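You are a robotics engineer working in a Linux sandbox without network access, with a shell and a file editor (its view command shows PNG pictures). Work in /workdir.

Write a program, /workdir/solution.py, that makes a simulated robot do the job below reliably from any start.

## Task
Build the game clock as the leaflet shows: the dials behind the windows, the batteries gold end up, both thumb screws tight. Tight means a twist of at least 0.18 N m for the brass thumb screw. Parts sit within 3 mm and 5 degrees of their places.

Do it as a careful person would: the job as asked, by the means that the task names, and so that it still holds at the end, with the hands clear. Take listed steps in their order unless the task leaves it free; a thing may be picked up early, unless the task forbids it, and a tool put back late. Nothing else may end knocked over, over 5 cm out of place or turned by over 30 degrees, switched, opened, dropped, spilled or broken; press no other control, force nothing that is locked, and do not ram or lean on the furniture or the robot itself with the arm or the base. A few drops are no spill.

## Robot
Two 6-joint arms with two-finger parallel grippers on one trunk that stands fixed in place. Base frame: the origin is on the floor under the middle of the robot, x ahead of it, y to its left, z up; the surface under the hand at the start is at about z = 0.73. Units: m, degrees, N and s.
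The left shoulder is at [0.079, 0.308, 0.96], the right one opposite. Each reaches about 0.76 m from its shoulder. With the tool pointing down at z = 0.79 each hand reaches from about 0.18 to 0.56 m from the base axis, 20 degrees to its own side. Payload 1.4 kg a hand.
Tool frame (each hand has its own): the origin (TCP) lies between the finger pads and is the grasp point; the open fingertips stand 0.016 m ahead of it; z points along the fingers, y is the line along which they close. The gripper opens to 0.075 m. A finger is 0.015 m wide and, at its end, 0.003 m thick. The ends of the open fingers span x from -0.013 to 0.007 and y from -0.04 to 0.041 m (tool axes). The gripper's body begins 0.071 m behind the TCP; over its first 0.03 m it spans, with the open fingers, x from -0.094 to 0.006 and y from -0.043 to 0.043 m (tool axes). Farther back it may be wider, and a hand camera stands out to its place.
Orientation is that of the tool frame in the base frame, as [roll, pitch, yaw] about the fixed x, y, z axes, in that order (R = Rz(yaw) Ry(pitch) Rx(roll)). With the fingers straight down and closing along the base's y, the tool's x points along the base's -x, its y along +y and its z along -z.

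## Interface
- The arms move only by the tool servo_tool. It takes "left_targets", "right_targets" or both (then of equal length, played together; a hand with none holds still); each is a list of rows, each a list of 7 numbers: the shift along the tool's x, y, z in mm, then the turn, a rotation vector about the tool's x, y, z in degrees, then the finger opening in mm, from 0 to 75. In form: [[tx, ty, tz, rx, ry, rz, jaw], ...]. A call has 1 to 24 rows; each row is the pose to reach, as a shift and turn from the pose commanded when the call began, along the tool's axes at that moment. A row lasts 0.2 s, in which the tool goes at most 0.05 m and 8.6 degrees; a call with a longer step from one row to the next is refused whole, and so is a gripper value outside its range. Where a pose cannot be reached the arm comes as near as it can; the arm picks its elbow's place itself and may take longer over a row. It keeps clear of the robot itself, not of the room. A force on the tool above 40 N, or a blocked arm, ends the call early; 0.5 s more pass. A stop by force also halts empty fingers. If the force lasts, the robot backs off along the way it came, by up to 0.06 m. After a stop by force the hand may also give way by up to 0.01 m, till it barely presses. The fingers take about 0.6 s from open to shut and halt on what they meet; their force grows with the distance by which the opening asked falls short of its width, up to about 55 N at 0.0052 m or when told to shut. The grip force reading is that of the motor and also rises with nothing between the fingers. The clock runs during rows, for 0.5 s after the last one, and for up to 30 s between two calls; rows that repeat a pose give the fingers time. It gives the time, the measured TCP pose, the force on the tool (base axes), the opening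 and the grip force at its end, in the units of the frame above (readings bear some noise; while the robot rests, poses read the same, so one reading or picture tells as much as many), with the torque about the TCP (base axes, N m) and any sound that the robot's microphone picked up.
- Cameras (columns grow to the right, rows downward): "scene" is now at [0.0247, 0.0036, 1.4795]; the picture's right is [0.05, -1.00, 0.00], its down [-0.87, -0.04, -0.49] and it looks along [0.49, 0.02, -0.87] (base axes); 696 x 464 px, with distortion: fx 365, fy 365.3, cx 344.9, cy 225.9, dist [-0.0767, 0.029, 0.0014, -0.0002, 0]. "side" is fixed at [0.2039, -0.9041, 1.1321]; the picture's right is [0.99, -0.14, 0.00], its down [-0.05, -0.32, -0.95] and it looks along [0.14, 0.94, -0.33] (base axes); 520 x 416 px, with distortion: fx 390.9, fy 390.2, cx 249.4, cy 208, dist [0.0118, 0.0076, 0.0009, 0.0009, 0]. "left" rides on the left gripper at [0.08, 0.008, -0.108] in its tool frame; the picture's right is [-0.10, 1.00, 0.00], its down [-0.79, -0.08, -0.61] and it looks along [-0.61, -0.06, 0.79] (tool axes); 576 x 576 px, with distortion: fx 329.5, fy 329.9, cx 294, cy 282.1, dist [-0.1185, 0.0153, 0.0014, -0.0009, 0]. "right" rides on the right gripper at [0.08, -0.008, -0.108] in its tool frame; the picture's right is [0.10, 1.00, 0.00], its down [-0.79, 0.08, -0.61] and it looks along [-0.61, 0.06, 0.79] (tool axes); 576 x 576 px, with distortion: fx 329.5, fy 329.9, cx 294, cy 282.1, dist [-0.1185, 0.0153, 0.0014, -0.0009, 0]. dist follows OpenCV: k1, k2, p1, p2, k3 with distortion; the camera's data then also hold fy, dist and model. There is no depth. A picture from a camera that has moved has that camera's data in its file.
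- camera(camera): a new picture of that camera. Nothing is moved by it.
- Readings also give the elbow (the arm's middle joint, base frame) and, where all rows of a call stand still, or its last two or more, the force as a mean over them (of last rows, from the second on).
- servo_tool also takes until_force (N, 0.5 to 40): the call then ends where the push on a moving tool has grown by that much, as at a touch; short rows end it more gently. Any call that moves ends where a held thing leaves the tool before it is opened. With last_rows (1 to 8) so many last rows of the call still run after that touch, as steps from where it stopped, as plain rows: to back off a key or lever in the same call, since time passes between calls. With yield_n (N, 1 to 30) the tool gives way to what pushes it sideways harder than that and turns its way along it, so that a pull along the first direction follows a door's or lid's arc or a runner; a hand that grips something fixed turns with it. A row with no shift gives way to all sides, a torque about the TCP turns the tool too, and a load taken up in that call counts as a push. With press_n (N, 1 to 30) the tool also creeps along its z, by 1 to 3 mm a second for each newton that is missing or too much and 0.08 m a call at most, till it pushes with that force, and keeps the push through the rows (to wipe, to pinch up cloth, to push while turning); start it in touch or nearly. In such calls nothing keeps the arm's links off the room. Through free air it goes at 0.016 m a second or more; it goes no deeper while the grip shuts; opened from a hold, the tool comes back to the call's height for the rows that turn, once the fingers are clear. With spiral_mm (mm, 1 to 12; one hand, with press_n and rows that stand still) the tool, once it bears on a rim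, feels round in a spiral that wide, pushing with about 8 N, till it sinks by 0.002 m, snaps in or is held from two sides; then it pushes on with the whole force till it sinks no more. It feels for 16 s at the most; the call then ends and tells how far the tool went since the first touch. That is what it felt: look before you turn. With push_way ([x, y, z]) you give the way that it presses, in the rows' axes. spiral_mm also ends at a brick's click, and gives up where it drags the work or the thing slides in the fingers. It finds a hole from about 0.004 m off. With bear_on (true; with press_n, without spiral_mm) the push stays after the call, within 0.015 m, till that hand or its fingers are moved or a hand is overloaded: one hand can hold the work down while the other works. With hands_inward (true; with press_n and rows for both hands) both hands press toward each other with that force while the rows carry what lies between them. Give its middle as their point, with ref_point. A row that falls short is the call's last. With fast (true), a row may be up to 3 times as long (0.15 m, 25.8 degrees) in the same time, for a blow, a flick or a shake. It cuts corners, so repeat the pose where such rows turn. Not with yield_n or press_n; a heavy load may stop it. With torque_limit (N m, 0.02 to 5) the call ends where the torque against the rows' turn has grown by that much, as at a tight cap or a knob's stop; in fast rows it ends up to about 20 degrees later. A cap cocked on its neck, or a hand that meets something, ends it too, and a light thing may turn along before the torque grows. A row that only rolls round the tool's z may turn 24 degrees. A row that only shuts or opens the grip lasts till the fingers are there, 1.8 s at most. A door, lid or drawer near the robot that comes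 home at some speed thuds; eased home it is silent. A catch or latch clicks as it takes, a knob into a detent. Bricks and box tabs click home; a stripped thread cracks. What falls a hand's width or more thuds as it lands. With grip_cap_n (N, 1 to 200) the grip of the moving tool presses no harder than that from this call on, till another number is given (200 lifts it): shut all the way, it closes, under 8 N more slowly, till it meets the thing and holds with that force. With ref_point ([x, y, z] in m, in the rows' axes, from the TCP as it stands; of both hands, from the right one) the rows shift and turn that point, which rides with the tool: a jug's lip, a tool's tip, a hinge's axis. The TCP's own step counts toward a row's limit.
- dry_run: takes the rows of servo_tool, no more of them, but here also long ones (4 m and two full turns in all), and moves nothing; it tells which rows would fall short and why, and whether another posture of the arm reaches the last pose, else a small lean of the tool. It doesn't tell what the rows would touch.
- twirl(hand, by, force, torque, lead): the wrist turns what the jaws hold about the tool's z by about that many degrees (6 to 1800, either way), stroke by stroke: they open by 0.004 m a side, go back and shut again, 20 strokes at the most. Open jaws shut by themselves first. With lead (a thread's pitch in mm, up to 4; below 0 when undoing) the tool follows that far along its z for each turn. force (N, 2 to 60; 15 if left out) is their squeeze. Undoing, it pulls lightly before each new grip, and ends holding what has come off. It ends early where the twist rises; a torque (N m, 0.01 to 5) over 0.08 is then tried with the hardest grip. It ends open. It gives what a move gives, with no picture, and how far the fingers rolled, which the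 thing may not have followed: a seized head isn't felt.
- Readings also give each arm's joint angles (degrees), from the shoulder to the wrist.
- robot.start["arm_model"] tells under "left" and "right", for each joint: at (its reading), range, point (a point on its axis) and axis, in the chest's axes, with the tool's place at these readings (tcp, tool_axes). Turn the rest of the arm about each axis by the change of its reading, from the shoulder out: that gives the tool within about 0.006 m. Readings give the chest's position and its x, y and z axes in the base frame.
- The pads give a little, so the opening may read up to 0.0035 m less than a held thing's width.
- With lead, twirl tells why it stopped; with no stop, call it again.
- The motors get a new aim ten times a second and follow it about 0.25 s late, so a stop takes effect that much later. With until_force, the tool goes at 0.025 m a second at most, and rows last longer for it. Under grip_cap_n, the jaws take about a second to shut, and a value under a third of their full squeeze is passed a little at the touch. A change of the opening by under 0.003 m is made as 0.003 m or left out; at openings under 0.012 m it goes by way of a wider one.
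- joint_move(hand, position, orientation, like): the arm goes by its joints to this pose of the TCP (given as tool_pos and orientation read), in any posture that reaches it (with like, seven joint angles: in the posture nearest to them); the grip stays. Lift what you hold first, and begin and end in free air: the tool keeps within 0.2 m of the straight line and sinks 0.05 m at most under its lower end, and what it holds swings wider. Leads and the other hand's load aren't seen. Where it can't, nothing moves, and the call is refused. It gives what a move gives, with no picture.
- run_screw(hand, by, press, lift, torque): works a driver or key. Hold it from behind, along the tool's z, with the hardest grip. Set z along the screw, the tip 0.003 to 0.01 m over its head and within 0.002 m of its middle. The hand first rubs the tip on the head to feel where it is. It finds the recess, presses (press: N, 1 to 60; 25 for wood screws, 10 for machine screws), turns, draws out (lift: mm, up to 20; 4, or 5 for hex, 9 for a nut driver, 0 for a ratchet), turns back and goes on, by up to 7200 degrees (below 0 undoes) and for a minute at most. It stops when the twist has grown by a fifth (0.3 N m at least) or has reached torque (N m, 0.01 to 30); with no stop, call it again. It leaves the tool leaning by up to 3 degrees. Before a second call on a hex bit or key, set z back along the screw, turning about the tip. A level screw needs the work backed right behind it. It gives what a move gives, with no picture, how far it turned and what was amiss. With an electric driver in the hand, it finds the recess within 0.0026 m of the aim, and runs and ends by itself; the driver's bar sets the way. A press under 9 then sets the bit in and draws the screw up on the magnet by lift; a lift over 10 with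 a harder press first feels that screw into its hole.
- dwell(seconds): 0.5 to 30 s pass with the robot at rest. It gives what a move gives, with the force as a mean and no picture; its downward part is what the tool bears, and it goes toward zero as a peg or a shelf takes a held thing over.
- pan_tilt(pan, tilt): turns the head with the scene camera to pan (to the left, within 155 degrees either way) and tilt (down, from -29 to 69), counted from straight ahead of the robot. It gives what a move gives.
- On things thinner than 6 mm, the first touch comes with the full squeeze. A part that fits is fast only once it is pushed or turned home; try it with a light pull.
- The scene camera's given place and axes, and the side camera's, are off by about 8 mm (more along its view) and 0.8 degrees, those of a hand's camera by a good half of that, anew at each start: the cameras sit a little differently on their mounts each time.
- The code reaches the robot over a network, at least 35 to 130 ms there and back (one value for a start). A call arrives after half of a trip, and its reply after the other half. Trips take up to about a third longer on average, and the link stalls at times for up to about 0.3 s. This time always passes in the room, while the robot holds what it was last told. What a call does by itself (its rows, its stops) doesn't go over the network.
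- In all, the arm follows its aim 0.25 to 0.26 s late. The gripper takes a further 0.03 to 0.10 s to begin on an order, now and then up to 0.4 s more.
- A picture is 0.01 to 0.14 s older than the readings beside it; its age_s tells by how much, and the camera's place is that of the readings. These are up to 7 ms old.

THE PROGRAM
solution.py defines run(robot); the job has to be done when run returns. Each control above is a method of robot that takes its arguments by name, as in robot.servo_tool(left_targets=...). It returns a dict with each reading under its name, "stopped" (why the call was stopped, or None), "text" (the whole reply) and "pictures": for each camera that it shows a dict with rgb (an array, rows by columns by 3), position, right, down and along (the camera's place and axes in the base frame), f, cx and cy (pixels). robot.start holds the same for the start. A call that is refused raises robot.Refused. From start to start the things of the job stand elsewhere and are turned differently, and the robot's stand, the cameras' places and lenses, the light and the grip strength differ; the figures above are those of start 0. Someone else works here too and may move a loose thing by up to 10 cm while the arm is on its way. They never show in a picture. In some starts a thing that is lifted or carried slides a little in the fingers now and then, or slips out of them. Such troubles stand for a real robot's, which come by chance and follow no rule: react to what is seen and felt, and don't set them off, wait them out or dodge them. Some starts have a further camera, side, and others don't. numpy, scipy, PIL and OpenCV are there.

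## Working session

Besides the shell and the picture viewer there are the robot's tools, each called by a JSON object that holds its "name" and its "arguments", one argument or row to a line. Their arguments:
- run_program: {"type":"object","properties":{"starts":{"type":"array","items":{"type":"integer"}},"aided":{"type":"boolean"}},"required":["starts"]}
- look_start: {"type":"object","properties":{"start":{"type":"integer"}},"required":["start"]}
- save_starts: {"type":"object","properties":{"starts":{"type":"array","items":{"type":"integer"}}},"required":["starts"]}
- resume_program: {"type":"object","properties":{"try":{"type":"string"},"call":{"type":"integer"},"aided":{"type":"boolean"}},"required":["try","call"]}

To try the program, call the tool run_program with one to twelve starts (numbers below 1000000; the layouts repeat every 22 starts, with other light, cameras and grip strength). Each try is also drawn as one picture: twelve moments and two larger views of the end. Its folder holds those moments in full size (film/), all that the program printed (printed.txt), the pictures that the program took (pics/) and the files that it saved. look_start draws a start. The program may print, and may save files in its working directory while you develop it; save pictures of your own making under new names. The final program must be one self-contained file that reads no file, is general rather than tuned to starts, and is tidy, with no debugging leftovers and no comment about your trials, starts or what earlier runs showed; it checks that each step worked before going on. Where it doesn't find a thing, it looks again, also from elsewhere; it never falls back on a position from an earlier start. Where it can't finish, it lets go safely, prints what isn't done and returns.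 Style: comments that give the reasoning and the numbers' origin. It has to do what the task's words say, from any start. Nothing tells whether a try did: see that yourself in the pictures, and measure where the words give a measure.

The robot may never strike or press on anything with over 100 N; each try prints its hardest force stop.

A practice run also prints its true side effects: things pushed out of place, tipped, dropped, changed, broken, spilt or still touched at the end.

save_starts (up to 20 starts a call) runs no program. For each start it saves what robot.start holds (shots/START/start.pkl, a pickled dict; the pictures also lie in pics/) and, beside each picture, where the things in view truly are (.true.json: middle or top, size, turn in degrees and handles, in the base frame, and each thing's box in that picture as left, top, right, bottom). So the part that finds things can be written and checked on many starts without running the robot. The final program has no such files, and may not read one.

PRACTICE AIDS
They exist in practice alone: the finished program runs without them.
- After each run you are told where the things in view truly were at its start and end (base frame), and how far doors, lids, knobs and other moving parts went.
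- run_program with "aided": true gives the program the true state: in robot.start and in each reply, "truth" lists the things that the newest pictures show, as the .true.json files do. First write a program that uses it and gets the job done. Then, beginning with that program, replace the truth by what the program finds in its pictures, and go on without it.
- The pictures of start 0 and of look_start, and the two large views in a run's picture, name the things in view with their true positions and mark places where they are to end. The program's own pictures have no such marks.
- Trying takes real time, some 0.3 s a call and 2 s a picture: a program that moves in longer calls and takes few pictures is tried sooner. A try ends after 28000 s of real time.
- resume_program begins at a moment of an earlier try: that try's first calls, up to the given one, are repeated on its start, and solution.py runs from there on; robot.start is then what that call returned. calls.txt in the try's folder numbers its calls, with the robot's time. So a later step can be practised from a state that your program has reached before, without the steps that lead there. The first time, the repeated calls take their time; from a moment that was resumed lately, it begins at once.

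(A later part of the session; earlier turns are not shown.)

```bash
cd /workdir; cat src/40_vision.py
```

```text
# --------------------------------------------------------------------------------- vision

# Edges are sought in these mixtures of R, G and B; brightness counts little, since shadows
# change it too.
MIX = np.array([[1, -0.5, -0.5], [0, 0.87, -0.87], [0.2, 0.2, 0.2]], np.float32)
PAINT_MIX = np.array(list(PAINT.values())) @ MIX.T

# Typical looks of each colour in light, in shade and (brass) when it mirrors the table:
# log(R / G), log(B / G) and log(G / the table's G), each channel raised by 8 against noise.
LOOKS = {"table": ((-0.75, 0, 0), (-0.5, 0, 0.3), (-0.75, -0.03, -0.7), (-0.38, 0, 0.3)),
         "wood": ((0.5, -0.5, -0.6), (0.33, -0.3, -0.3), (0.5, -0.35, -1.3), (0.25, -0.3, -1.0)),
         "pine": ((0.08, -0.25, 0.6), (0.05, -0.35, -0.1), (0.05, -0.18, 0.7)),
         "brass": ((0.25, -1.2, 0.2), (0.2, -0.7, 0.5), (0.1, -1.2, -0.6), (-0.25, -0.9, -0.8),
                   (0.45, -0.95, -1.15)),
         "orange": ((0.75, -1.0, -0.2), (0.62, -0.55, 0.1)),
         "red": ((1.25, -0.05, -0.7), (0.8, 0, -0.2)),
         "blue": ((-0.8, 0.8, -0.8), (-0.6, 0.5, -1.1)),
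         "dark": ((0, 0.05, -0.9), (0, 0, -1.7), (-0.25, 0, -1.3), (-0.05, 0.03, -0.25)),
         "white": ((0, 0, 0.8), (-0.08, 0, 0.45), (0, 0.02, 0.25))}


def colour_table():
    """The nearest look for each cell of a grid over the three logarithms (16 steps a unit)."""
    looks = np.array(sum(LOOKS.values(), ()))
    names = np.array([COLOURS.index(name) for name in LOOKS for _ in LOOKS[name]], np.uint8)
    ticks = np.arange(-40, 40) / 16
    return np.array([names[norm((grid([red], ticks, ticks)[:, None] - looks) * (1, 1, 0.3)).argmin(1)]
                     for red in ticks]).reshape(80, 80, 80)


def agreement():
    """What a label (column) says for a surface of a colour (row): 1 for it, below 0 against."""
    table = np.full((len(COLOURS), UNSEEN + 1), -1.0, np.float32)
    table[:, COLOURS.index("table")], table[:, UNSEEN] = -1.5, 0
    np.fill_diagonal(table, 1)
    mistakes = {"wood": dict(dark=0, orange=0.3, brass=0, pine=-0.3), "pine": dict(white=0.3),
                "white": dict(pine=0, dark=-0.3), "orange": dict(wood=0, brass=0.3),
                "brass": dict(wood=0, pine=0, dark=0, orange=0.25), "blue": dict(dark=0),
                "dark": dict(wood=-0.3, table=-0.5), "hole": dict(dark=1, wood=0),
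                "thread": dict(white=2, dark=1, pine=1, brass=0)}
    for colour, labels in mistakes.items():
        table[COLOURS.index(colour), [COLOURS.index(label) for label in labels]] = list(labels.values())
    table[[COLOURS.index(colour) for colour in ("steel", "glass", "slot", "bezel")]] = 0
    return table


LABELS, AGREE = colour_table(), agreement()


class Lens:
    """A camera's optics, and what its pictures have told of its colour cast and exposure."""
    casts, exposure = (), PAINT["table"][1]

    def __init__(self, picture):
        self.f = np.array([picture["f"], picture["fy"]])
        self.centre = np.array([picture["cx"], picture["cy"]])
        self.dist = np.array(picture["dist"], float)
        self.size = np.array(picture["rgb"].shape[1::-1])

    def project(self, points):
        """Pixels of points in the camera's axes; those behind it land far outside."""
        depth = np.maximum(points[..., 2], 5 * MM)
        x, y = points[..., 0] / depth, points[..., 1] / depth
        k1, k2, p1, p2, k3 = self.dist
        r = np.minimum(x * x + y * y, 4)
        gain = 1 + r * (k1 + r * (k2 + r * k3))
        seen = np.stack([x * gain + 2 * p1 * x * y + p2 * (r + 2 * x * x),
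                         y * gain + 2 * p2 * x * y + p1 * (r + 2 * y * y)], -1)
        return np.where(depth[..., None] > 5 * MM, np.clip(seen, -3, 3), -3) * self.f + self.centre

    def rays(self, pixels):
        K = np.array([[self.f[0], 0, self.centre[0]], [0, self.f[1], self.centre[1]], Z])
        flat = cv2.undistortPointsIter(np.asarray(pixels, float).reshape(-1, 1, 2), K, self.dist,
                                       None, None, (cv2.TERM_CRITERIA_COUNT, 15, 0))
        return np.c_[flat[:, 0], np.ones(len(flat))]


def lookup(image, pixels):
    """An image's values at pixels; its border stands for everything outside."""
    u = np.clip(pixels[..., 0] + 0.5, 0, image.shape[1] - 1).astype(int)
    v = np.clip(pixels[..., 1] + 0.5, 0, image.shape[0] - 1).astype(int)
    return image[v, u]


def cast(scene, rays):
    """Casts camera rays at (shape, pose) pairs; what they miss is taken for table."""
    depth, colour, face = np.full(len(rays), 9.0), np.zeros(len(rays), int), np.zeros(len(rays), int)
    ways = unit(rays)
    for shape, T in scene:
        middle = apply(T, shape.middle)
        near = np.flatnonzero(norm(middle - ways * (ways @ middle)[:, None]) < shape.radius)
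        if len(near):
            found = shape.cast(inv(T)[:3, 3], rays[near] @ T[:3, :3])
            first = found[0] < depth[near]
            depth[near[first]], colour[near[first]], face[near[first]] = (a[first] for a in found)
    return depth, colour, face


class View:
    """One picture, with its colours sorted out and the robot's own hand masked."""

    def __init__(self, picture, lens):
        self.lens = lens
        rgb = cv2.GaussianBlur(picture["rgb"].astype(np.float32), (0, 0), 0.7)
        # The grey gripper body fills the bottom middle of every picture: the white reference.
        height, width = rgb.shape[:2]
        grey = rgb[-height // 10:, 2 * width // 5:3 * width // 5].mean((0, 1))
        lens.casts += (grey / grey[1],)
        rgb /= np.median(lens.casts, 0)
        log = np.log(rgb + 8)
        red, blue = log[..., 0] - log[..., 1], log[..., 2] - log[..., 1]
        teal = rgb[::4, ::4, 1][(red[::4, ::4] < -0.45) & (np.abs(blue[::4, ::4]) < 0.2)]
        if len(teal) > 800:
            lens.exposure = float(np.median(teal))
        self.exposure = lens.exposure  # DEV
        self.features = rgb @ MIX.T * np.float32(PAINT["table"][1] / lens.exposure)
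        cells = (np.clip(a * 16 + 40.5, 0, 79).astype(np.uint8)
                 for a in (red, blue, log[..., 1] - np.float32(np.log(lens.exposure + 8))))
        self.light = cv2.dilate(self.features[..., 2], np.ones((5, 5)))
        self.colours = LABELS[tuple(cells)]
        self.labels = self.colours

    def hide(self, mask):
        self.labels = np.where(mask, np.uint8(UNSEEN), self.colours)

    def marks(self, shape, T, others):
        """The edges of a shape at pose T that should show, among the other things.

        Returns points on them, the direction across each and the step of colour that way. A
        crease within one colour has a step of unknown sign, and so has mirroring steel.
        """
        pixel = norm(apply(T, shape.middle)) / self.lens.f[0]
        piece, spot, way = shape.edges(inv(T)[:3, 3], pixel * np.clip(shape.radius / pixel / 25, 3, 8))
        points = shape.place(piece, spot)
        seen = apply(T, points)
        keep = lookup(self.labels, self.lens.project(seen)) != UNSEEN
        if (rim := shape.end_rim(inv(T)[:3, 3])) is not None:
            keep &= np.abs(points[:, 2] - rim[2]) < 1.5 * MM
        keep = np.flatnonzero(keep)
        seen = seen[keep]
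        across = unit(np.cross(seen, way[keep] @ T[:3, :3].T))
        ray, aside = seen / seen[:, 2:], across * 1.3 / self.lens.f[0]
        found = cast([(shape, T)] + others, np.vstack([ray, ray - aside, ray + aside]))
        depth, colour, face = (a.reshape(3, -1) for a in found)
        # Where no table lies behind a thing, it is mostly a light wall or the leaflet.
        beyond = lookup(self.colours, self.lens.project(np.array([ray - 4 * aside, ray + 4 * aside])))
        colour[1:][(depth[1:] >= 9) & (beyond == COLOURS.index("white"))] = COLOURS.index("white")
        plain = colour[1] == colour[2]
        shows = ~plain | (face[1] != face[2]) | (np.abs(depth[1] - depth[2]) > 8 * MM)
        shows &= depth[0] > seen[:, 2] - 0.6 * MM
        step = PAINT_MIX[colour[2]] - PAINT_MIX[colour[1]] * ~plain[:, None]
        plain |= (colour[1:] == COLOURS.index("steel")).any(0)
        keep = keep[shows]
        self.dev = piece[keep], spot[keep]  # DEV
        return points[keep], across[shows] @ T[:3, :3], step[shows], plain[shows]

    def slopes(self, T, points, across):
        """Where marks fall, their normals there, and how far a small motion moves them."""
        seen = apply(T, points)
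        pixels = self.lens.project(seen)
        by_axis = (self.lens.project(seen[:, None] + T[:3, :3].T * 1e-5) - pixels[:, None]) / 1e-5
        along = np.einsum("nk,nkp->np", np.cross(across, seen @ T[:3, :3]), by_axis)
        normals = unit(along[:, ::-1] * (1, -1))
        normals *= np.sign(np.einsum("nk,nkp,np->n", across, by_axis, normals))[:, None]
        slope = np.einsum("nkp,np->nk", by_axis, normals)
        return pixels, normals, np.c_[slope, np.cross(points, slope)]

    def crossings(self, pixels, normals, step, plain, reach):
        """Edges of the right colour step along each normal: offsets and strengths (0 to 1)."""
        offsets = np.arange(-reach - 1.5, reach + 1.6, 0.5)
        profile = 0
        for aside in (-1.2, 0, 1.2):
            at = (pixels + aside * normals[:, ::-1] * (1, -1))[:, None] + offsets[:, None] * normals[:, None]
            profile = profile + cv2.remap(self.features, at.astype(np.float32), None, cv2.INTER_LINEAR,
                                          borderMode=cv2.BORDER_REPLICATE) / 3
        rise = np.einsum("nsk,nk->ns", profile[:, 4:] - profile[:, :-4], unit(step))
        rise[plain] = np.abs(rise[plain])
        before, here, after = rise[:, :-2], rise[:, 1:-1], rise[:, 2:]
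        # Steps under 2 are grain; a third of the expected step counts in full.
        full = np.clip(norm(step) / 3, 6, 18)[:, None]
        strength = np.clip((here - 2) / full, 0, 1) * (here >= before) * (here > after)
        fine = 0.25 * np.clip((before - after) / np.minimum(before - 2 * here + after, -1e-6), -1, 1)
        return offsets[3:-3] + fine, strength

    def search(self, T, marks, prior, rng):
        """The motion within the prior that lays the most marks on edges (cross-entropy search)."""
        points, across, step, plain = (m[::len(m) // 200 + 1] for m in marks)
        pixels, normals, J = self.slopes(T, points, across)
        doubt = np.sqrt(np.einsum("ni,ij,nj->n", J, prior, J).mean())
        if doubt < 0.6:
            return np.zeros(6)
        reach = int(min(3.5 * doubt + 2, 45))
        strength = self.crossings(pixels, normals, step, plain, reach)[1] * np.where(plain, 0.4, 1)[:, None]
        root = np.linalg.cholesky(prior)
        J, mean, scatter = J @ root, np.zeros(6), np.eye(6) * 1.5
        for _ in range(6):
            blur = max(0.35 * np.sqrt(np.einsum("ni,ij,nj->n", J, scatter, J).mean()), 0.7)
            bell = np.exp(-0.5 * (np.arange(-int(6 * blur), int(6 * blur) + 1) / (2 * blur)) ** 2)
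            near = np.minimum(cv2.filter2D(strength, -1, bell[None], borderType=cv2.BORDER_CONSTANT), 1)
            tries = np.vstack([mean, rng.multivariate_normal(mean, scatter, 400)])
            column = np.clip((tries @ J.T + reach) * 2 + 0.5, 0, near.shape[1] - 1).astype(int)
            score = 60 * near[np.arange(len(J)), column].mean(1) - 0.5 * norm(tries) ** 2
            best = tries[np.argsort(-score)[:24]]
            mean, scatter = best[:8].mean(0), np.cov(best.T) + 0.05 * scatter
        return root @ mean

    def align(self, marker, T, prior, rng):
        """Fits a pose near T (with this covariance) to the edges that marker(pose) names.

        Returns the motion from T, the edges' information on it (matrix, vector), the share of
        the clear marks that were found and their number; None if too little of the thing shows.
        """
        marks = marker(T)
        if len(marks[0]) < 10:
            return None
        motion = self.search(T, marks, prior, rng)
        if motion.any():
            marks = marker(T @ nudge(motion))
        points, across, step, plain = marks
        # An edge has to show if its colours differ well, unless it lies in deep shade.
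        lit = lookup(self.light, self.lens.project(apply(T @ nudge(motion), points))) > 17
        clear = ~plain & (norm(step) > 25) & lit
        if clear.sum() < 8:
            return None
        stiffness = np.linalg.inv(prior)
        for reach, soft in ((4, 1.5), (3, 1.0), (2, 0.7), (2, 0.5), (2, 0.5)):
            pixels, normals, J = self.slopes(T @ nudge(motion), points, across)
            offsets, strength = self.crossings(pixels, normals, step, plain, reach)
            pick = np.arange(len(J)), (strength * np.exp(-(offsets / reach) ** 2)).argmax(1)
            offsets, strength = offsets[pick], strength[pick]
            # A mark is good to 0.7 px. Beyond 60 marks, more of them share the same errors.
            weight = strength * np.where(plain, 0.4, 1) / (1 + (offsets / soft) ** 2)
            weight /= 0.7 ** 2 * max(1, weight.sum() / 60)
            matrix = J.T @ (J * weight[:, None])
            vector = J.T @ (weight * offsets) + matrix @ motion
            motion = np.linalg.solve(matrix + stiffness, vector)
        self.fit = pixels, normals, offsets, strength, marks  # DEV
        # A long thing that has slid along itself misses only its ends, so the direction in
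        # which the fewest edges are found counts as much as all the others.
        found = (strength > 0.3) & (np.abs(offsets) < 1.2) & clear
        A, B = (normals[m].T @ normals[m] + 1.5 * np.eye(2) for m in (clear, found))
        weakest = np.linalg.eigvals(np.linalg.solve(A, B)).real.min()
        return motion, matrix, vector, (found.sum() / clear.sum() + weakest) / 2, clear.sum()

    def match(self, shape, T, labels):
        """The area (px) of a shape at poses T whose colours agree with the labels, less that
        of the colours that don't. Only faces turned away are taken as hidden."""
        seen = apply(T, shape.skin)
        facing = np.maximum(-np.sum(seen * (shape.normal @ np.swapaxes(T[..., :3, :3], -1, -2)), -1), 0)
        area = shape.area * facing * self.lens.f.prod() / norm(seen) ** 3
        return np.sum(area * AGREE[shape.tint, lookup(labels, self.lens.project(seen))], -1)

    def outline(self, shape, T, margin):
        """A mask of all that a shape covers, grown by a margin (px)."""
        mask = np.zeros(self.labels.shape, np.uint8)
        seen = apply(T, shape.body)
        if seen[:, 2].max() > 0.02:
            hull = cv2.convexHull(self.lens.project(seen[seen[:, 2] > 0.02]).round().astype(np.int32))
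            cv2.fillConvexPoly(mask, hull, 1)
            cv2.polylines(mask, [hull], True, 1, 2 * margin + 1)
        return mask > 0

    def check(self, shape, T, others):
        """Compares the picture's colours with a shape at pose T.

        Returns how well they agree on its visible part (up to 1), how much of its main colour
        lies unexplained just outside it (as a share of that part), and that part's share.
        """
        pixels = self.lens.project(apply(T, shape.body))
        low, high = np.clip([pixels.min(0), pixels.max(0)], -0.3 * self.lens.size, 1.3 * self.lens.size)
        step = max((high - low).max() / 44, 0.7)
        ticks = [np.arange(a - 5 * step, b + 5 * step, step) for a, b in zip(low, high)]
        pixels = grid(*ticks)
        rays, label = self.lens.rays(pixels), lookup(self.labels, pixels)
        (depth, colour, _), behind = cast([(shape, T)], rays), cast(others, rays)[0]
        covers = (depth < 9).reshape(len(ticks[0]), -1).astype(np.uint8)
        shows = (depth < behind + MM) & (depth < 9) & (label != UNSEEN)
        telling = shows & AGREE[colour].any(1)
        if not telling.any():
            return 1, 0, shows.sum() / (covers.sum() + 1)
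        fringe = (cv2.dilate(covers, np.ones((11, 11))) > cv2.dilate(covers, np.ones((3, 3)))).ravel()
        spill = fringe & (behind >= 9) & (label == shape.colour[0])
        return AGREE[colour, label][telling].mean(), spill.sum() / telling.sum(), shows.sum() / covers.sum()

    def guess(self, kind, rest, colour, blob, labels, camera, rng):
        """The places and turns on the table at which a kind, lying so, best explains a blob:
        (score, pose) of the best, and of the best that is turned clearly otherwise."""
        shape, sign = SHAPES[kind], COLOURS.index(colour)
        key = apply(rest, shape.skin[shape.tint == sign].mean(0))
        way = camera[:3, :3] @ self.lens.rays(blob.mean(0))[0]
        spot = camera[:3, 3] + way * (TABLE + key[2] - camera[2, 3]) / min(way[2], -0.05)
        size = np.r_[[0.25 * shape.skin[shape.tint == sign].std(0).max() + MM] * 2, 0.2]
        # Each eighth of a turn has its own search, so that no direction is lost early.
        sectors = 1 if kind in ROUND and abs(rest[2, 2]) > 0.99 else 8
        best = np.c_[np.tile(spot[:2], (sectors, 1)), np.arange(sectors) * np.pi / 4]
        for shrink in (1.8, 1.2, 0.7, 0.4, 0.2):
            tries = best[:, None] + rng.normal(0, size * shrink, (len(best), 14, 3)) * (np.arange(14) > 0)[:, None]
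            poses = pose(about(Z, tries[..., 2]), tries * (1, 1, 0) + TABLE * Z) @ shifted(rest, -key * (1, 1, 0))
            score = self.match(shape, inv(camera) @ poses, labels)
            pick = np.arange(len(best)), score.argmax(1)
            best, poses, score = tries[pick], poses[pick], score[pick]
            if shrink == 1.2:
                best = best[np.argsort(-score)[:4]]
        first = score.argmax()
        period = 1 if kind in ROUND + ("movement", "case", "closed case") else 2
        turned = np.flatnonzero(np.cos(period * (best[:, 2] - best[first, 2])) < 0.8)
        return [(score[i], poses[i]) for i in [first, *turned[np.argsort(-score[turned])[:1]]]]

    def tumble(self, kind, colour, blob, labels, depth, rng):
        """The three poses, turned anyhow, in which a kind best explains a blob. Each is set back
        along its line of sight until it touches what lies behind it, at these depths."""
        shape, ray = SHAPES[kind], self.lens.rays(blob.mean(0))[0]
        coloured = shape.skin[shape.tint == COLOURS.index(colour)]
        turns = Rotation.from_quat(rng.normal(size=(400, 4))).as_matrix()[:, None]
        asides = np.zeros((400, 1, 3))
        for shrink, count in ((1, 12), (0.7, 8), (0.45, 5), (0.25, 3), (0.12, 3), (0, 3)):
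            far = np.full(turns.shape[:2], lookup(depth, blob.mean(0)) - shape.radius)
            for _ in range(3):
                poses = pose(turns, far[..., None] * ray + asides - turns @ coloured.mean(0))
                seen = apply(poses, shape.body[::3])
                far += np.clip((lookup(depth, self.lens.project(seen)) - seen[..., 2]).min(-1), -0.03, 0.03)
            score = self.match(shape, poses, labels)
            order = np.argsort(-score.max(1))[:count]
            pick = order, score.argmax(1)[order]
            noise = rng.normal(0, shrink, (2, count, 24, 3)) * (np.arange(24) > 0)[:, None]
            turns = turn(noise[0] * 18 * DEG) @ turns[pick][:, None]
            asides = asides[pick][:, None] + noise[1] * (4 * MM, 4 * MM, 0)
        return poses[pick]
```

```bash
cd /workdir; cat src/75_planning.py src/70_grips.py
```

```text
# ------------------------------------------------------------------------------- planning
# Costs are sums of small numbers, 1 for a mild drawback; what can't be done costs infinity.

RISE = 0.04  # how far the hand comes straight down on a part, and lifts it
STROKE_GAP = 10 * MM  # how much wider than a screw's head the fingers go back round it
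STOPOVER = 4  # the cost of putting a part down to grip it anew
# The upright hand round the head of a screw that stands in the case, every 15 degrees of roll.
TWIRLS = pose(about(Z, np.arange(24) * 15 * DEG) @ FLANGE[:3, :3], 0.137 * Z)


def cheapest(costs):
    return np.unravel_index(np.argmin(costs), costs.shape)


class Move:
    """One carrying of a thing: the hand, its grip, and the thing's poses as they suit that grip.

    end: the number of the goal that it goes to, or None for a stopover.
    """

    def __init__(self, hand, grips, grip, start, goal, end):
        self.hand, self.grip, self.start, self.goal, self.end = hand, grip, start, goal, end
        self.tool, self.width = grips.tool[grip], grips.width[grip]
        self.approach, self.opening = grips.approach[grip], grips.opening[grip]


class Planner:
    """Chooses hands, grips and places. Its tables of costs run over (pose, hand, grip)."""

    def __init__(self, world, hands):
        self.world, self.hands = world, hands
        self.grips = {kind: Grips(kind) for kind in PINCHES}
        self.seats = seats(self.grips)

    def strain(self, tools, low=0, high=RISE):
        """The cost of each hand's posture (last axis) on the straight way up from tool poses."""
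        ends = np.array([shifted(tools, np.multiply.outer(rise, Z)) for rise in (low, high)])
        costs = []
        for hand in self.hands:
            q = solve(hand.arm.base, ends) - hand.arm.errors[0]
            spare = room(q).min(0)
            cost = 1.5 * np.clip(1 - spare / (20 * DEG), 0, 1) ** 2
            cost += np.clip(np.abs(q[0, ..., 4]) / (40 * DEG) - 1, 0, 2)
            costs.append(np.where(spare > 4 * DEG, cost, np.inf))
        # The wrist has to stay off the slab that the arms stand on.
        wrist = apply(ends[0], inv(FLANGE)[:3, 3])
        slab = np.where((wrist[..., 0] < 0.21) & (wrist[..., 2] < 0.96), np.inf, 0)
        return np.stack(costs, -1) + slab[..., None]

    def stances(self, tools, width, scene, low=0, high=RISE, cost=0, usable=workable):
        """The costs of tools (pose, grip) that are open so wide, among the things of a scene."""
        low, width, cost = (np.broadcast_to(a, tools.shape[:2]) for a in (low, width, cost))
        cost = cost + 3 * np.abs(tools[..., 2, 1])
        costs = np.full((*tools.shape[:2], 2), np.inf)
        some = usable(tools) & np.isfinite(cost)
        costs[some] = cost[some, None] + self.strain(tools[some], low[some], high)
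        for hand, table in zip(self.hands, np.moveaxis(costs, -1, 0)):
            for share in (0, 0.5, 1):
                some = np.isfinite(table)
                if some.any():
                    rise = low[some] + share * (high - low[some])
                    q = hand.arm.angles(shifted(tools[some], np.outer(rise, Z)))
                    clear = hand.clearance(q, width[some], scene=scene, cap=0.012, alone=True)
                    table[some] += np.where(clear > 3 * MM, 0.7 * (1 - clear / 0.012) ** 2, np.inf)
        return np.swapaxes(costs, 1, 2)

    def picks(self, thing, T, ghosts=(), gone=()):
        """The poses that are like T, and the costs of the grips on a thing that lies so.

        ghosts: (shape, pose) of what will be there by then. gone: things that will not.
        """
        world, grips, poses = self.world, self.grips[thing.kind], alike(thing.kind, T)
        tools = poses[:, None] @ grips.approach
        cost = np.zeros(tools.shape[:2])
        for failure in thing.failures:
            cost += 3 * (norm(tools - failure).sum(-1) < 0.8)
        inside = [(t.shape, T @ t.local) for t in world.children(thing)]
        costs = self.stances(tools, grips.opening, world.obstacles(thing, *gone) + inside + list(ghosts), cost=cost)
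        if thing.kind == "pane" and thing.parent:
            # The holder needs room to turn with the pane.
            v, g = np.nonzero(np.isfinite(costs).any(1) & (grips.opening > grips.width + WIDE + MM))
            turned = tools[v, g] @ inv(poses[v] @ grips.tool[g]) @ thing.parent.pose()
            points = self.outline("pane holder", turned)
            scene = world.obstacles(thing.parent, *gone) + list(ghosts)
            tight = nearest(points, np.zeros(points.shape[1]), scene, 0.01) < 3 * MM
            costs[v[tight], :, g[tight]] += 20
        return poses, costs

    def holding(self, thing):
        """The same for a thing that is in a hand: only the grip that it has is possible."""
        grips = self.grips[thing.kind]
        off = gap(inv(thing.local), grips.tool)
        costs = np.full((1, 2, len(off)), np.inf)
        costs[0, self.world.arms.index(thing.parent),
              np.argmin(norm(off[:, :3]) + 0.05 * norm(off[:, 3:]) + 1e-4 * grips.cost)] = 0
        return thing.pose()[None], costs

    def puts(self, thing, seat, T):
        """The same for a seat, with the case at pose T."""
        grips, poses = self.grips[seat.kind], T @ seat.poses
        scene = self.world.obstacles(self.world.case, thing)
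        costs = self.stances(poses[:, None] @ grips.tool, grips.width + NARROW, scene,
                             seat.drop, seat.over, seat.cost)
        for move in seat.failures:
            costs[:, self.hands.index(move.hand), move.grip] += 0.7
            costs[move.end, self.hands.index(move.hand)] += 0.7
        return poses, costs

    def places(self, yaws):
        """Poses on a 2 cm grid on the table, where it is known and within reach."""
        ground, every = self.world.ground, np.s_[::2, ::2]
        fine = (ground.inside > 0.02) & (ground.apart > 0) & (ground.reach < 0.56) & (ground.reach > 0.18)
        spots = pose(p=ground.points.reshape(*ground.SIZE, 3)[every][fine[every]])
        return (spots[:, None] @ pose(about(Z, np.arange(yaws) * 2 * np.pi / yaws))).reshape(-1, 4, 4)

    def outline(self, kind, poses):
        """Points about 10 mm apart along the edges of the box round a kind, and along its floor."""
        shape = SHAPES[kind]
        ticks = [np.linspace(a, b, int((b - a) / 0.012) + 2) for a, b in zip(shape.low, shape.high)]
        edges = [grid(*[t if j == k else t[[0, -1]] for j, t in enumerate(ticks)]) for k in range(3)]
        return apply(poses, np.vstack(edges + [grid(ticks[0], shape.middle[1:2], shape.low[2:])]))

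    def elbow_room(self, kind, poses, scene, cap):
        """How far a kind at these poses stays from other things, the unknown and the table's edge."""
        ground, points = self.world.ground, self.outline(kind, poses)
        known = np.minimum(ground.at(ground.inside, points) + 0.01, ground.at(ground.apart, points) + 0.02)
        return np.minimum(known.min(1), nearest(points, np.zeros(points.shape[1]), scene, cap))

    def stopovers(self, thing, scene):
        """Poses on the table in which a thing could be left: the poses, rough costs of the
        grips there, and a fee for each."""
        kind, grips, found = thing.kind, self.grips[thing.kind], []
        for n, rest in enumerate(RESTING[kind]):
            upright = kind in ROUND and abs(rest[2, 2]) > 0.99
            places = self.world.rng.permutation(self.places(1 if upright else 12))[:1500]
            free = self.elbow_room(kind, places @ rest, scene, 0.05)
            order = np.argsort(-free, kind="stable")[:120 if n else 400]
            order = order[free[order] > 0.015]
            tools = alike(kind, rest)[:, None] @ grips.tool
            some = workable(tools)
            widths = np.broadcast_to(grips.opening, some.shape)[some]
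            some[some] = (apply(tools[some], hand_points(widths))[..., 2] - HAND_RADII).min(1) > 0
            costs = np.full((len(grips.tool), len(order), 2), np.inf)
            np.minimum.at(costs, np.nonzero(some)[1], self.strain(places[order] @ tools[some][:, None]))
            found.append((places[order] @ rest, np.moveaxis(costs, 0, -1),
                          STOPOVER + (n > 0) + 30 * (0.05 - free[order])))
        return map(np.concatenate, zip(*found))

    def plan(self, thing, goals, puts, ghosts=(), aside=False):
        """The cost of bringing a thing to one of the goals, and the next Move on that way.

        aside: that move has to be to a stopover, clear of the ghosts (things still to come).
        """
        grips = self.grips[thing.kind]
        starts, picks = self.holding(thing) if thing.root() else self.picks(thing, thing.pose())
        take, onward = picks.min(0) + grips.cost, puts.min(0)

        def move(goals, puts, final):
            end, h, g = cheapest(take + puts)
            return Move(self.hands[h], grips, g, starts[picks[:, h, g].argmin()], goals[end], end if final else None)

        best = np.inf if aside else (take + onward).min(), move(goals, puts, True)
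        # The pane could not be taken up again from the table.
        if best[0] < STOPOVER + 2 or thing.kind == "pane" and not aside:
            return best
        poses, rough, fees = self.stopovers(thing, self.world.obstacles(thing) + list(ghosts))
        if not len(poses):
            return best
        # What the rest of the way costs with each grip, and from each stopover.
        for _ in range(3):
            rest = fees + (rough + grips.cost + onward).min((1, 2))
            onward = np.minimum(onward, (rough + rest[:, None, None]).min(0))
        total = (take + rough).min((1, 2)) + rest
        for i in np.argsort(total)[:12]:
            if total[i] < best[0] - 0.5:
                stops, there = self.picks(thing, poses[i], ghosts)
                cost = (take + there).min() + fees[i] + (there + grips.cost + onward).min()
                if cost < best[0]:
                    best = cost, move(stops, there, False)
        return best

    def topple(self, thing):
        """The like for a rocker on its side, which no grip can lay flat. It is let go leaning
        50 degrees, and falls by itself from 33 degrees on."""
        grips, scene = self.grips["rocker"], self.world.obstacles(thing)
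        starts, picks = self.holding(thing) if thing.root() else self.picks(thing, thing.pose())
        take = picks.min(0) + grips.cost
        places = self.world.rng.permutation(self.places(12))[:1500]
        places = places[np.argsort(-self.elbow_room("rocker", places, scene, 0.06), kind="stable")[:60]]
        goals = np.concatenate([alike("rocker", T @ shifted(resting("rocker", (40, 0)), 4 * MM * Z)) for T in places])
        costs = take + self.stances(goals[:, None] @ grips.tool, grips.width + NARROW, scene, 3 * MM,
                                    cost=take.min(0), usable=lambda tools: tools[..., 2, 2] < -0.5)
        end, h, g = cheapest(costs)
        return costs.min(), Move(self.hands[h], grips, g, starts[picks[:, h, g].argmin()], goals[end], None)

    def twirls(self, sites, seat):
        """The cost of turning a screw with the case at these sites, as (site, roll, hand); the
        wrist needs 30 degrees to either side of that roll."""
        costs = self.strain(sites[:, None] @ pose(p=seat.local[:3, 3] * (1, 1, 0)) @ TWIRLS, -0.01, 0.03)
        return np.max([np.roll(costs, k, 1) for k in range(-2, 3)], 0)

    def stroke(self, screw):
        """The best way to turn a screw that stands in the case: the hand, its grip, and the
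        screw's poses (in the case) from the beginning of a stroke to its end."""
        grips, case = self.grips["screw"], self.world.case
        poses = pose(about(Z, -np.arange(24) * 15 * DEG), screw.local[:3, 3])
        costs = self.stances(case.pose() @ poses[:, None] @ grips.tool, grips.width + STROKE_GAP,
                             self.world.obstacles(screw), -3 * MM, 0.025, 3 * grips.cost)
        costs += (angle_between(grips.tool[:, :3, 2], -Z) / (20 * DEG)) ** 2
        # From 30 to 150 degrees a stroke; short strokes take long.
        lengths = range(3, 12)
        runs = np.array([np.mean([np.roll(costs, -k, 0) for k in range(n)], 0) + 10 / (n - 1) for n in lengths])
        n, first, h, g = cheapest(runs)
        if not np.isfinite(runs.min()):
            raise Trouble("no hand can get at a screw to turn it", case)
        return self.hands[h], grips.tool[g], np.roll(poses, -first, 0)[:lengths[n]]

    def site(self, case, todo, loose):
        """Where the case is best put for the seats still to do, of which the first must be
        possible there. Returns that pose and the loose parts in the way; None if it stays."""
        world, ground = self.world, self.world.ground
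        sites = np.concatenate([case.pose()[None], self.places(24)])
        cost = sum(np.minimum(self.twirls(sites, seat).min((1, 2)), 12) for seat in self.seats[-2:])
        order = np.r_[0, 1 + np.argsort(cost[1:] + world.rng.uniform(0, 6, len(sites) - 1))[:4000]]
        sites, cost = sites[order], cost[order]
        fixed = world.obstacles(case, *[t for t in loose if t.kind != "pane"])
        fee = np.where(self.elbow_room("case", sites, fixed, 0.02) > 0.012, 2.0, np.inf)
        points = self.outline("case", sites)
        cost += 20 * np.maximum(0.1 - ground.at(ground.free, points).min(1), 0)
        # A part close beside the case is hard to get at, and one closer still has to go first.
        apart = np.array([nearest(points, np.zeros(points.shape[1]), [(t.shape, t.pose())], 0.15) for t in loose])
        fee += np.where(apart < 0.02, STOPOVER + 1, np.maximum(1.5 - 25 * apart, 0)).sum(0)
        fee[0] = 0
        order = np.r_[0, 1 + np.argsort((cost + fee)[1:] + world.rng.uniform(0, 4, len(sites) - 1))[:250]]
        sites, cost, apart = sites[order], (cost + fee)[order], apart[:, order]

        order = [seat.kind for seat in todo]

        def take(thing, ghosts=(), gone=()):
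            return (self.picks(thing, thing.pose(), ghosts, gone)[1].min(0) + self.grips[thing.kind].cost).T

        def in_turn(thing, ghosts=()):
            """The costs of a part's grips once the parts before it are gone."""
            before = [t for t in loose if t.kind in order[:order.index(thing.kind)]]
            return take(thing, ghosts, [case] + before)

        def way(there, takes, detour):
            return np.minimum((there + takes).min((-1, -2)), there.min((-1, -2)) + takes.min() + detour)

        def effort(takes, sites=slice(None)):
            total = 0
            for n, (seat, g, there) in enumerate(works):
                ways = [way(there[sites], takes[t][g], np.inf if t.kind == "pane" else STOPOVER + 3)
                        for t in takes if t.kind == seat.kind]
                # What can't be done here takes another move of the case, but not once that is shut.
                total += np.minimum(np.mean(ways or [0], 0), 1000 if not n else 14 if seat in self.seats[:7] else 40)
            return total

        works = []
        for seat in todo:
            some = np.arange(len(seat.poses)) % (1 + (seat.kind in ROUND)) == 0
            v, g = np.nonzero(np.isfinite(seat.cost) & some[:, None])
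            tools = sites[:, None] @ seat.poses[v] @ self.grips[seat.kind].tool[g]
            works.append((seat, g, self.strain(tools, seat.drop[v, g], seat.over) + seat.cost[v, g, None]))
        takes = {thing: in_turn(thing) for thing in loose if thing.kind in order}
        cost[1:] += way(self.strain(sites[1:, None] @ self.grips["case"].tool), take(case), STOPOVER + 3)
        # The best few are checked with the case standing there, in the way of the fingers.
        best, hopes = (np.inf, 0, []), cost + effort(takes)
        for i in np.argsort(hopes)[:10]:
            if hopes[i] >= best[0]:
                break
            near = {t: d[i] for t, d in zip(loose, apart) if d[i] < 0.15 and t in takes}
            # The case may come to stand 8 mm nearer to a part than planned.
            ghosts = {t: shifted(sites[i], 8 * MM * bool(i) * unit((t.middle() - sites[i, :3, 3]) * (1, 1, 0)))
                      for t in near}
            barred = {t: in_turn(t, [(case.shape, ghosts[t])]) for t in near}
            blockers = [t for t in near if i and (near[t] < 0.02 or barred[t].min() > take(t).min() + STOPOVER + 1)]
            total = cost[i] + effort(takes | {t: barred[t] for t in near if t not in blockers}, i)
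            total += sum(take(t).min() + (STOPOVER + 1) * (near[t] >= 0.02) for t in blockers)
            if total < best[0]:
                best = total, i, blockers
        self.dev = best[0], hopes.min(), hopes[0]  # DEV
        return (sites[best[1]], best[2]) if best[1] else None
# ------------------------------------------------------------------------ grips and seats

# Where each kind may be pinched: a point on it (mm), the line of closing, the width there (mm)
# and what speaks against that place. The later ones serve when a part has fallen over.
PINCHES = {
    "case": [((0, 0, 86), X, 12, 0)] + [((0, y, z), Y, 6, z - 96) for y in (-33, 33) for z in (97, 99.5)],
    "pane": [((x, 0, 79), Y, 3, abs(x) / 100) for x in (-74, -40, 0, 40, 74)],
    "movement": [((0, 10, 70.5), X, 13.8, 0), ((0, 10, 70.5), Y, 9.8, 0.3), ((0, 0, 54), Y, 29.6, 1),
                 ((-22, 0, 54), Y, 29.6, 1), ((22, 0, 54), Y, 29.6, 1), ((0, 0, 32), X, 64, 2)],
    "battery": [((0, 0, 44), Y, 13.6, 0), ((0, 0, 25), Y, 13.6, 1)],
    "rocker": [((x, 0, z), line, width, abs(x) / 60) for x in (-36, -18, 18, 36)
               for z, line, width in ((5, Y, 12.2), (4, Z, 8))],
    "top": [((0, 0, 19), Y, 13, 0), ((0, 0, 19), X, 34, 0.3)],
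    "black plunger": [((0, 0, 34), Y, 23.8, 0)],
    "white plunger": [((0, 0, 34), Y, 23.8, 0)],
    "screw": [((0, 0, 26), Y, 23.6, 0)],
}
PAD = 12 * MM  # the point of the tool's z, 4 mm behind the fingertips, that goes to a pinch
WIDE, NARROW = 16 * MM, 7 * MM  # how much wider than the part the fingers come and leave


class Grips:
    """All grips of a kind: the tool's pose on the part, the width, and a cost; and the pose and
    the opening with which the tool comes to it.

    The pane often stands too far out for fingers that are square to it. Fingers that come
    askew turn it, with its light holder, as they shut; 30 degrees would be out of place.
    """

    def __init__(self, kind):
        rows = []
        skews = np.array([0, -11, 11, -22, 22] if kind == "pane" else [0]) * DEG
        for point, line, width, cost in PINCHES[kind]:
            point, width = np.array(point) * MM, width * MM
            # A round part looks the same from the other side, so one side will do for it.
            for y in (line,) if kind in ROUND else (line, -line):
                z = -Z if line is not Z else Y
                for tilt, back, skew in grid(np.arange(-18, 18) * 10 * DEG, np.array([0, 2.5]) * MM, skews):
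                    T = pose(np.c_[np.cross(y, z), y, z] @ about(Y, tilt)) @ pose(p=-(PAD + back) * Z)
                    rows.append((shifted(T, point), width, cost + back / (5 * MM) + abs(skew) / (7 * DEG),
                                 pose(about(Z, skew), point) @ T, width + WIDE + 0.04 * abs(skew)))
        tool, width, cost, approach, opening = map(np.array, zip(*rows))
        free = np.min([nearest(apply(T, hand_points(w)), HAND_RADII, [(SHAPES[kind], np.eye(4))], 2 * MM)
                       for T, w in ((tool, width + NARROW), (approach, opening))], 0) > MM
        if kind in ROUND:
            # The camera, which sits about here in the tool, should see how it leans in the fingers.
            cost += 1.5 * (angle_between(tool[:, :3, :3] @ (0.08, 0, -0.12), Z) < END_ON)
        self.tool, self.width, self.cost, self.approach, self.opening = (
            a[free] for a in (tool, width, cost, approach, opening))


def workable(tools):
    """Grips that can come and go straight up: closing about level, fingers not level."""
    return (np.abs(tools[..., 2, 1]) < 0.4) & (tools[..., 2, 2] < -0.3)


class Seat:
    """A part's place in the case, and heights of its foot on the way there (mm): inside, where
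    it can only slide on down; mouth, where it meets the tight opening; over, clear of all."""

    def __init__(self, kind, x, y, z, inside, mouth, over):
        self.kind, self.local, self.thing = kind, pose(p=np.array([x, y, z]) * MM), None
        self.inside, self.mouth, self.over = ((height - z) * MM for height in (inside, mouth, over))
        self.poses = alike(kind, self.local)
        self.drop = self.cost = None
        self.failures = []  # the moves to it that went wrong
        self.twist = 0.0  # of a screw, as measured (N m)

    def misfit(self, case, thing):
        """How far a thing is from this seat: shift and turn in the case's axes."""
        return gap(self.local, like(self.kind, inv(case.pose()) @ thing.pose(), self.local))

    def holds(self, case, thing):
        """Whether a thing is seen to sit here. Pictures are good to about 3 mm, and a thing that
        is held up stands too high or leans. Little shows of one that sits deep."""
        off = self.misfit(case, thing) / max(self.mouth / 0.025, 1)
        return thing.belief > 0 and norm(off[:2]) < 5 * MM and off[2] < 4 * MM and norm(off[3:]) < 5 * DEG

    def fill(self, world, thing):
        """Takes a thing as sitting here, until a picture shows it otherwise."""
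        world.reset(thing, world.case.pose() @ self.local, spread((0.5, 0.5, 1), 0.7), world.case)
        thing.play, thing.belief, self.thing = world.doubt(thing, spread((3, 3, 5), 5)), 2, thing

    def prepare(self, grips, scene):
        """How far above the seat each grip has to let go, so that the fingers clear the scene."""
        tools = self.poses[:, None] @ grips.tool
        widths = np.broadcast_to(grips.width + NARROW, tools.shape[:2])
        self.drop = np.full(tools.shape[:2], np.inf)
        left = workable(tools) & (np.abs(tools[..., 2, 1]) < 0.01)
        for drop in np.linspace(0, self.inside, int(self.inside / (3 * MM)) + 2):
            points = apply(shifted(tools[left], drop * Z), hand_points(widths[left]))
            free = nearest(points, HAND_RADII, scene, 3 * MM) > 2 * MM
            self.drop[left] = np.where(free, drop, np.inf)
            left[left] = ~free
        self.cost = self.drop / 0.03 + (angle_between(tools[..., :3, 2], -Z) / (45 * DEG)) ** 2


def seats(grips):
    """The leaflet's steps 2 to 6. Seen from the windows, -x is on the left."""
    steps = [Seat("pane", 0, -28, 12, 50, 104, 112),
             *both(lambda s: [Seat("movement", s * 43, -10, 16, 40, 74, 112)]),
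             Seat("rocker", 0, 0, 92, 97.5, 102, 112),
             *both(lambda s: [Seat("battery", s * 43, 19.3, 46, 67, 74, 112)]),
             Seat("top", 0, 0, 98, 101, 104, 116),
             Seat("black plunger", -43, 0, 100, 108, 118.7, 134),
             Seat("white plunger", 43, 0, 100, 108, 118.7, 134),
             *both(lambda s: [Seat("screw", s * 95, 0, 101.5, 105, 110.4, 122)])]
    for i, seat in enumerate(steps):
        seat.prepare(grips[seat.kind], [(SHAPES["case"], np.eye(4))] + [(SHAPES[s.kind], s.local) for s in steps[:i]])
    return steps
```

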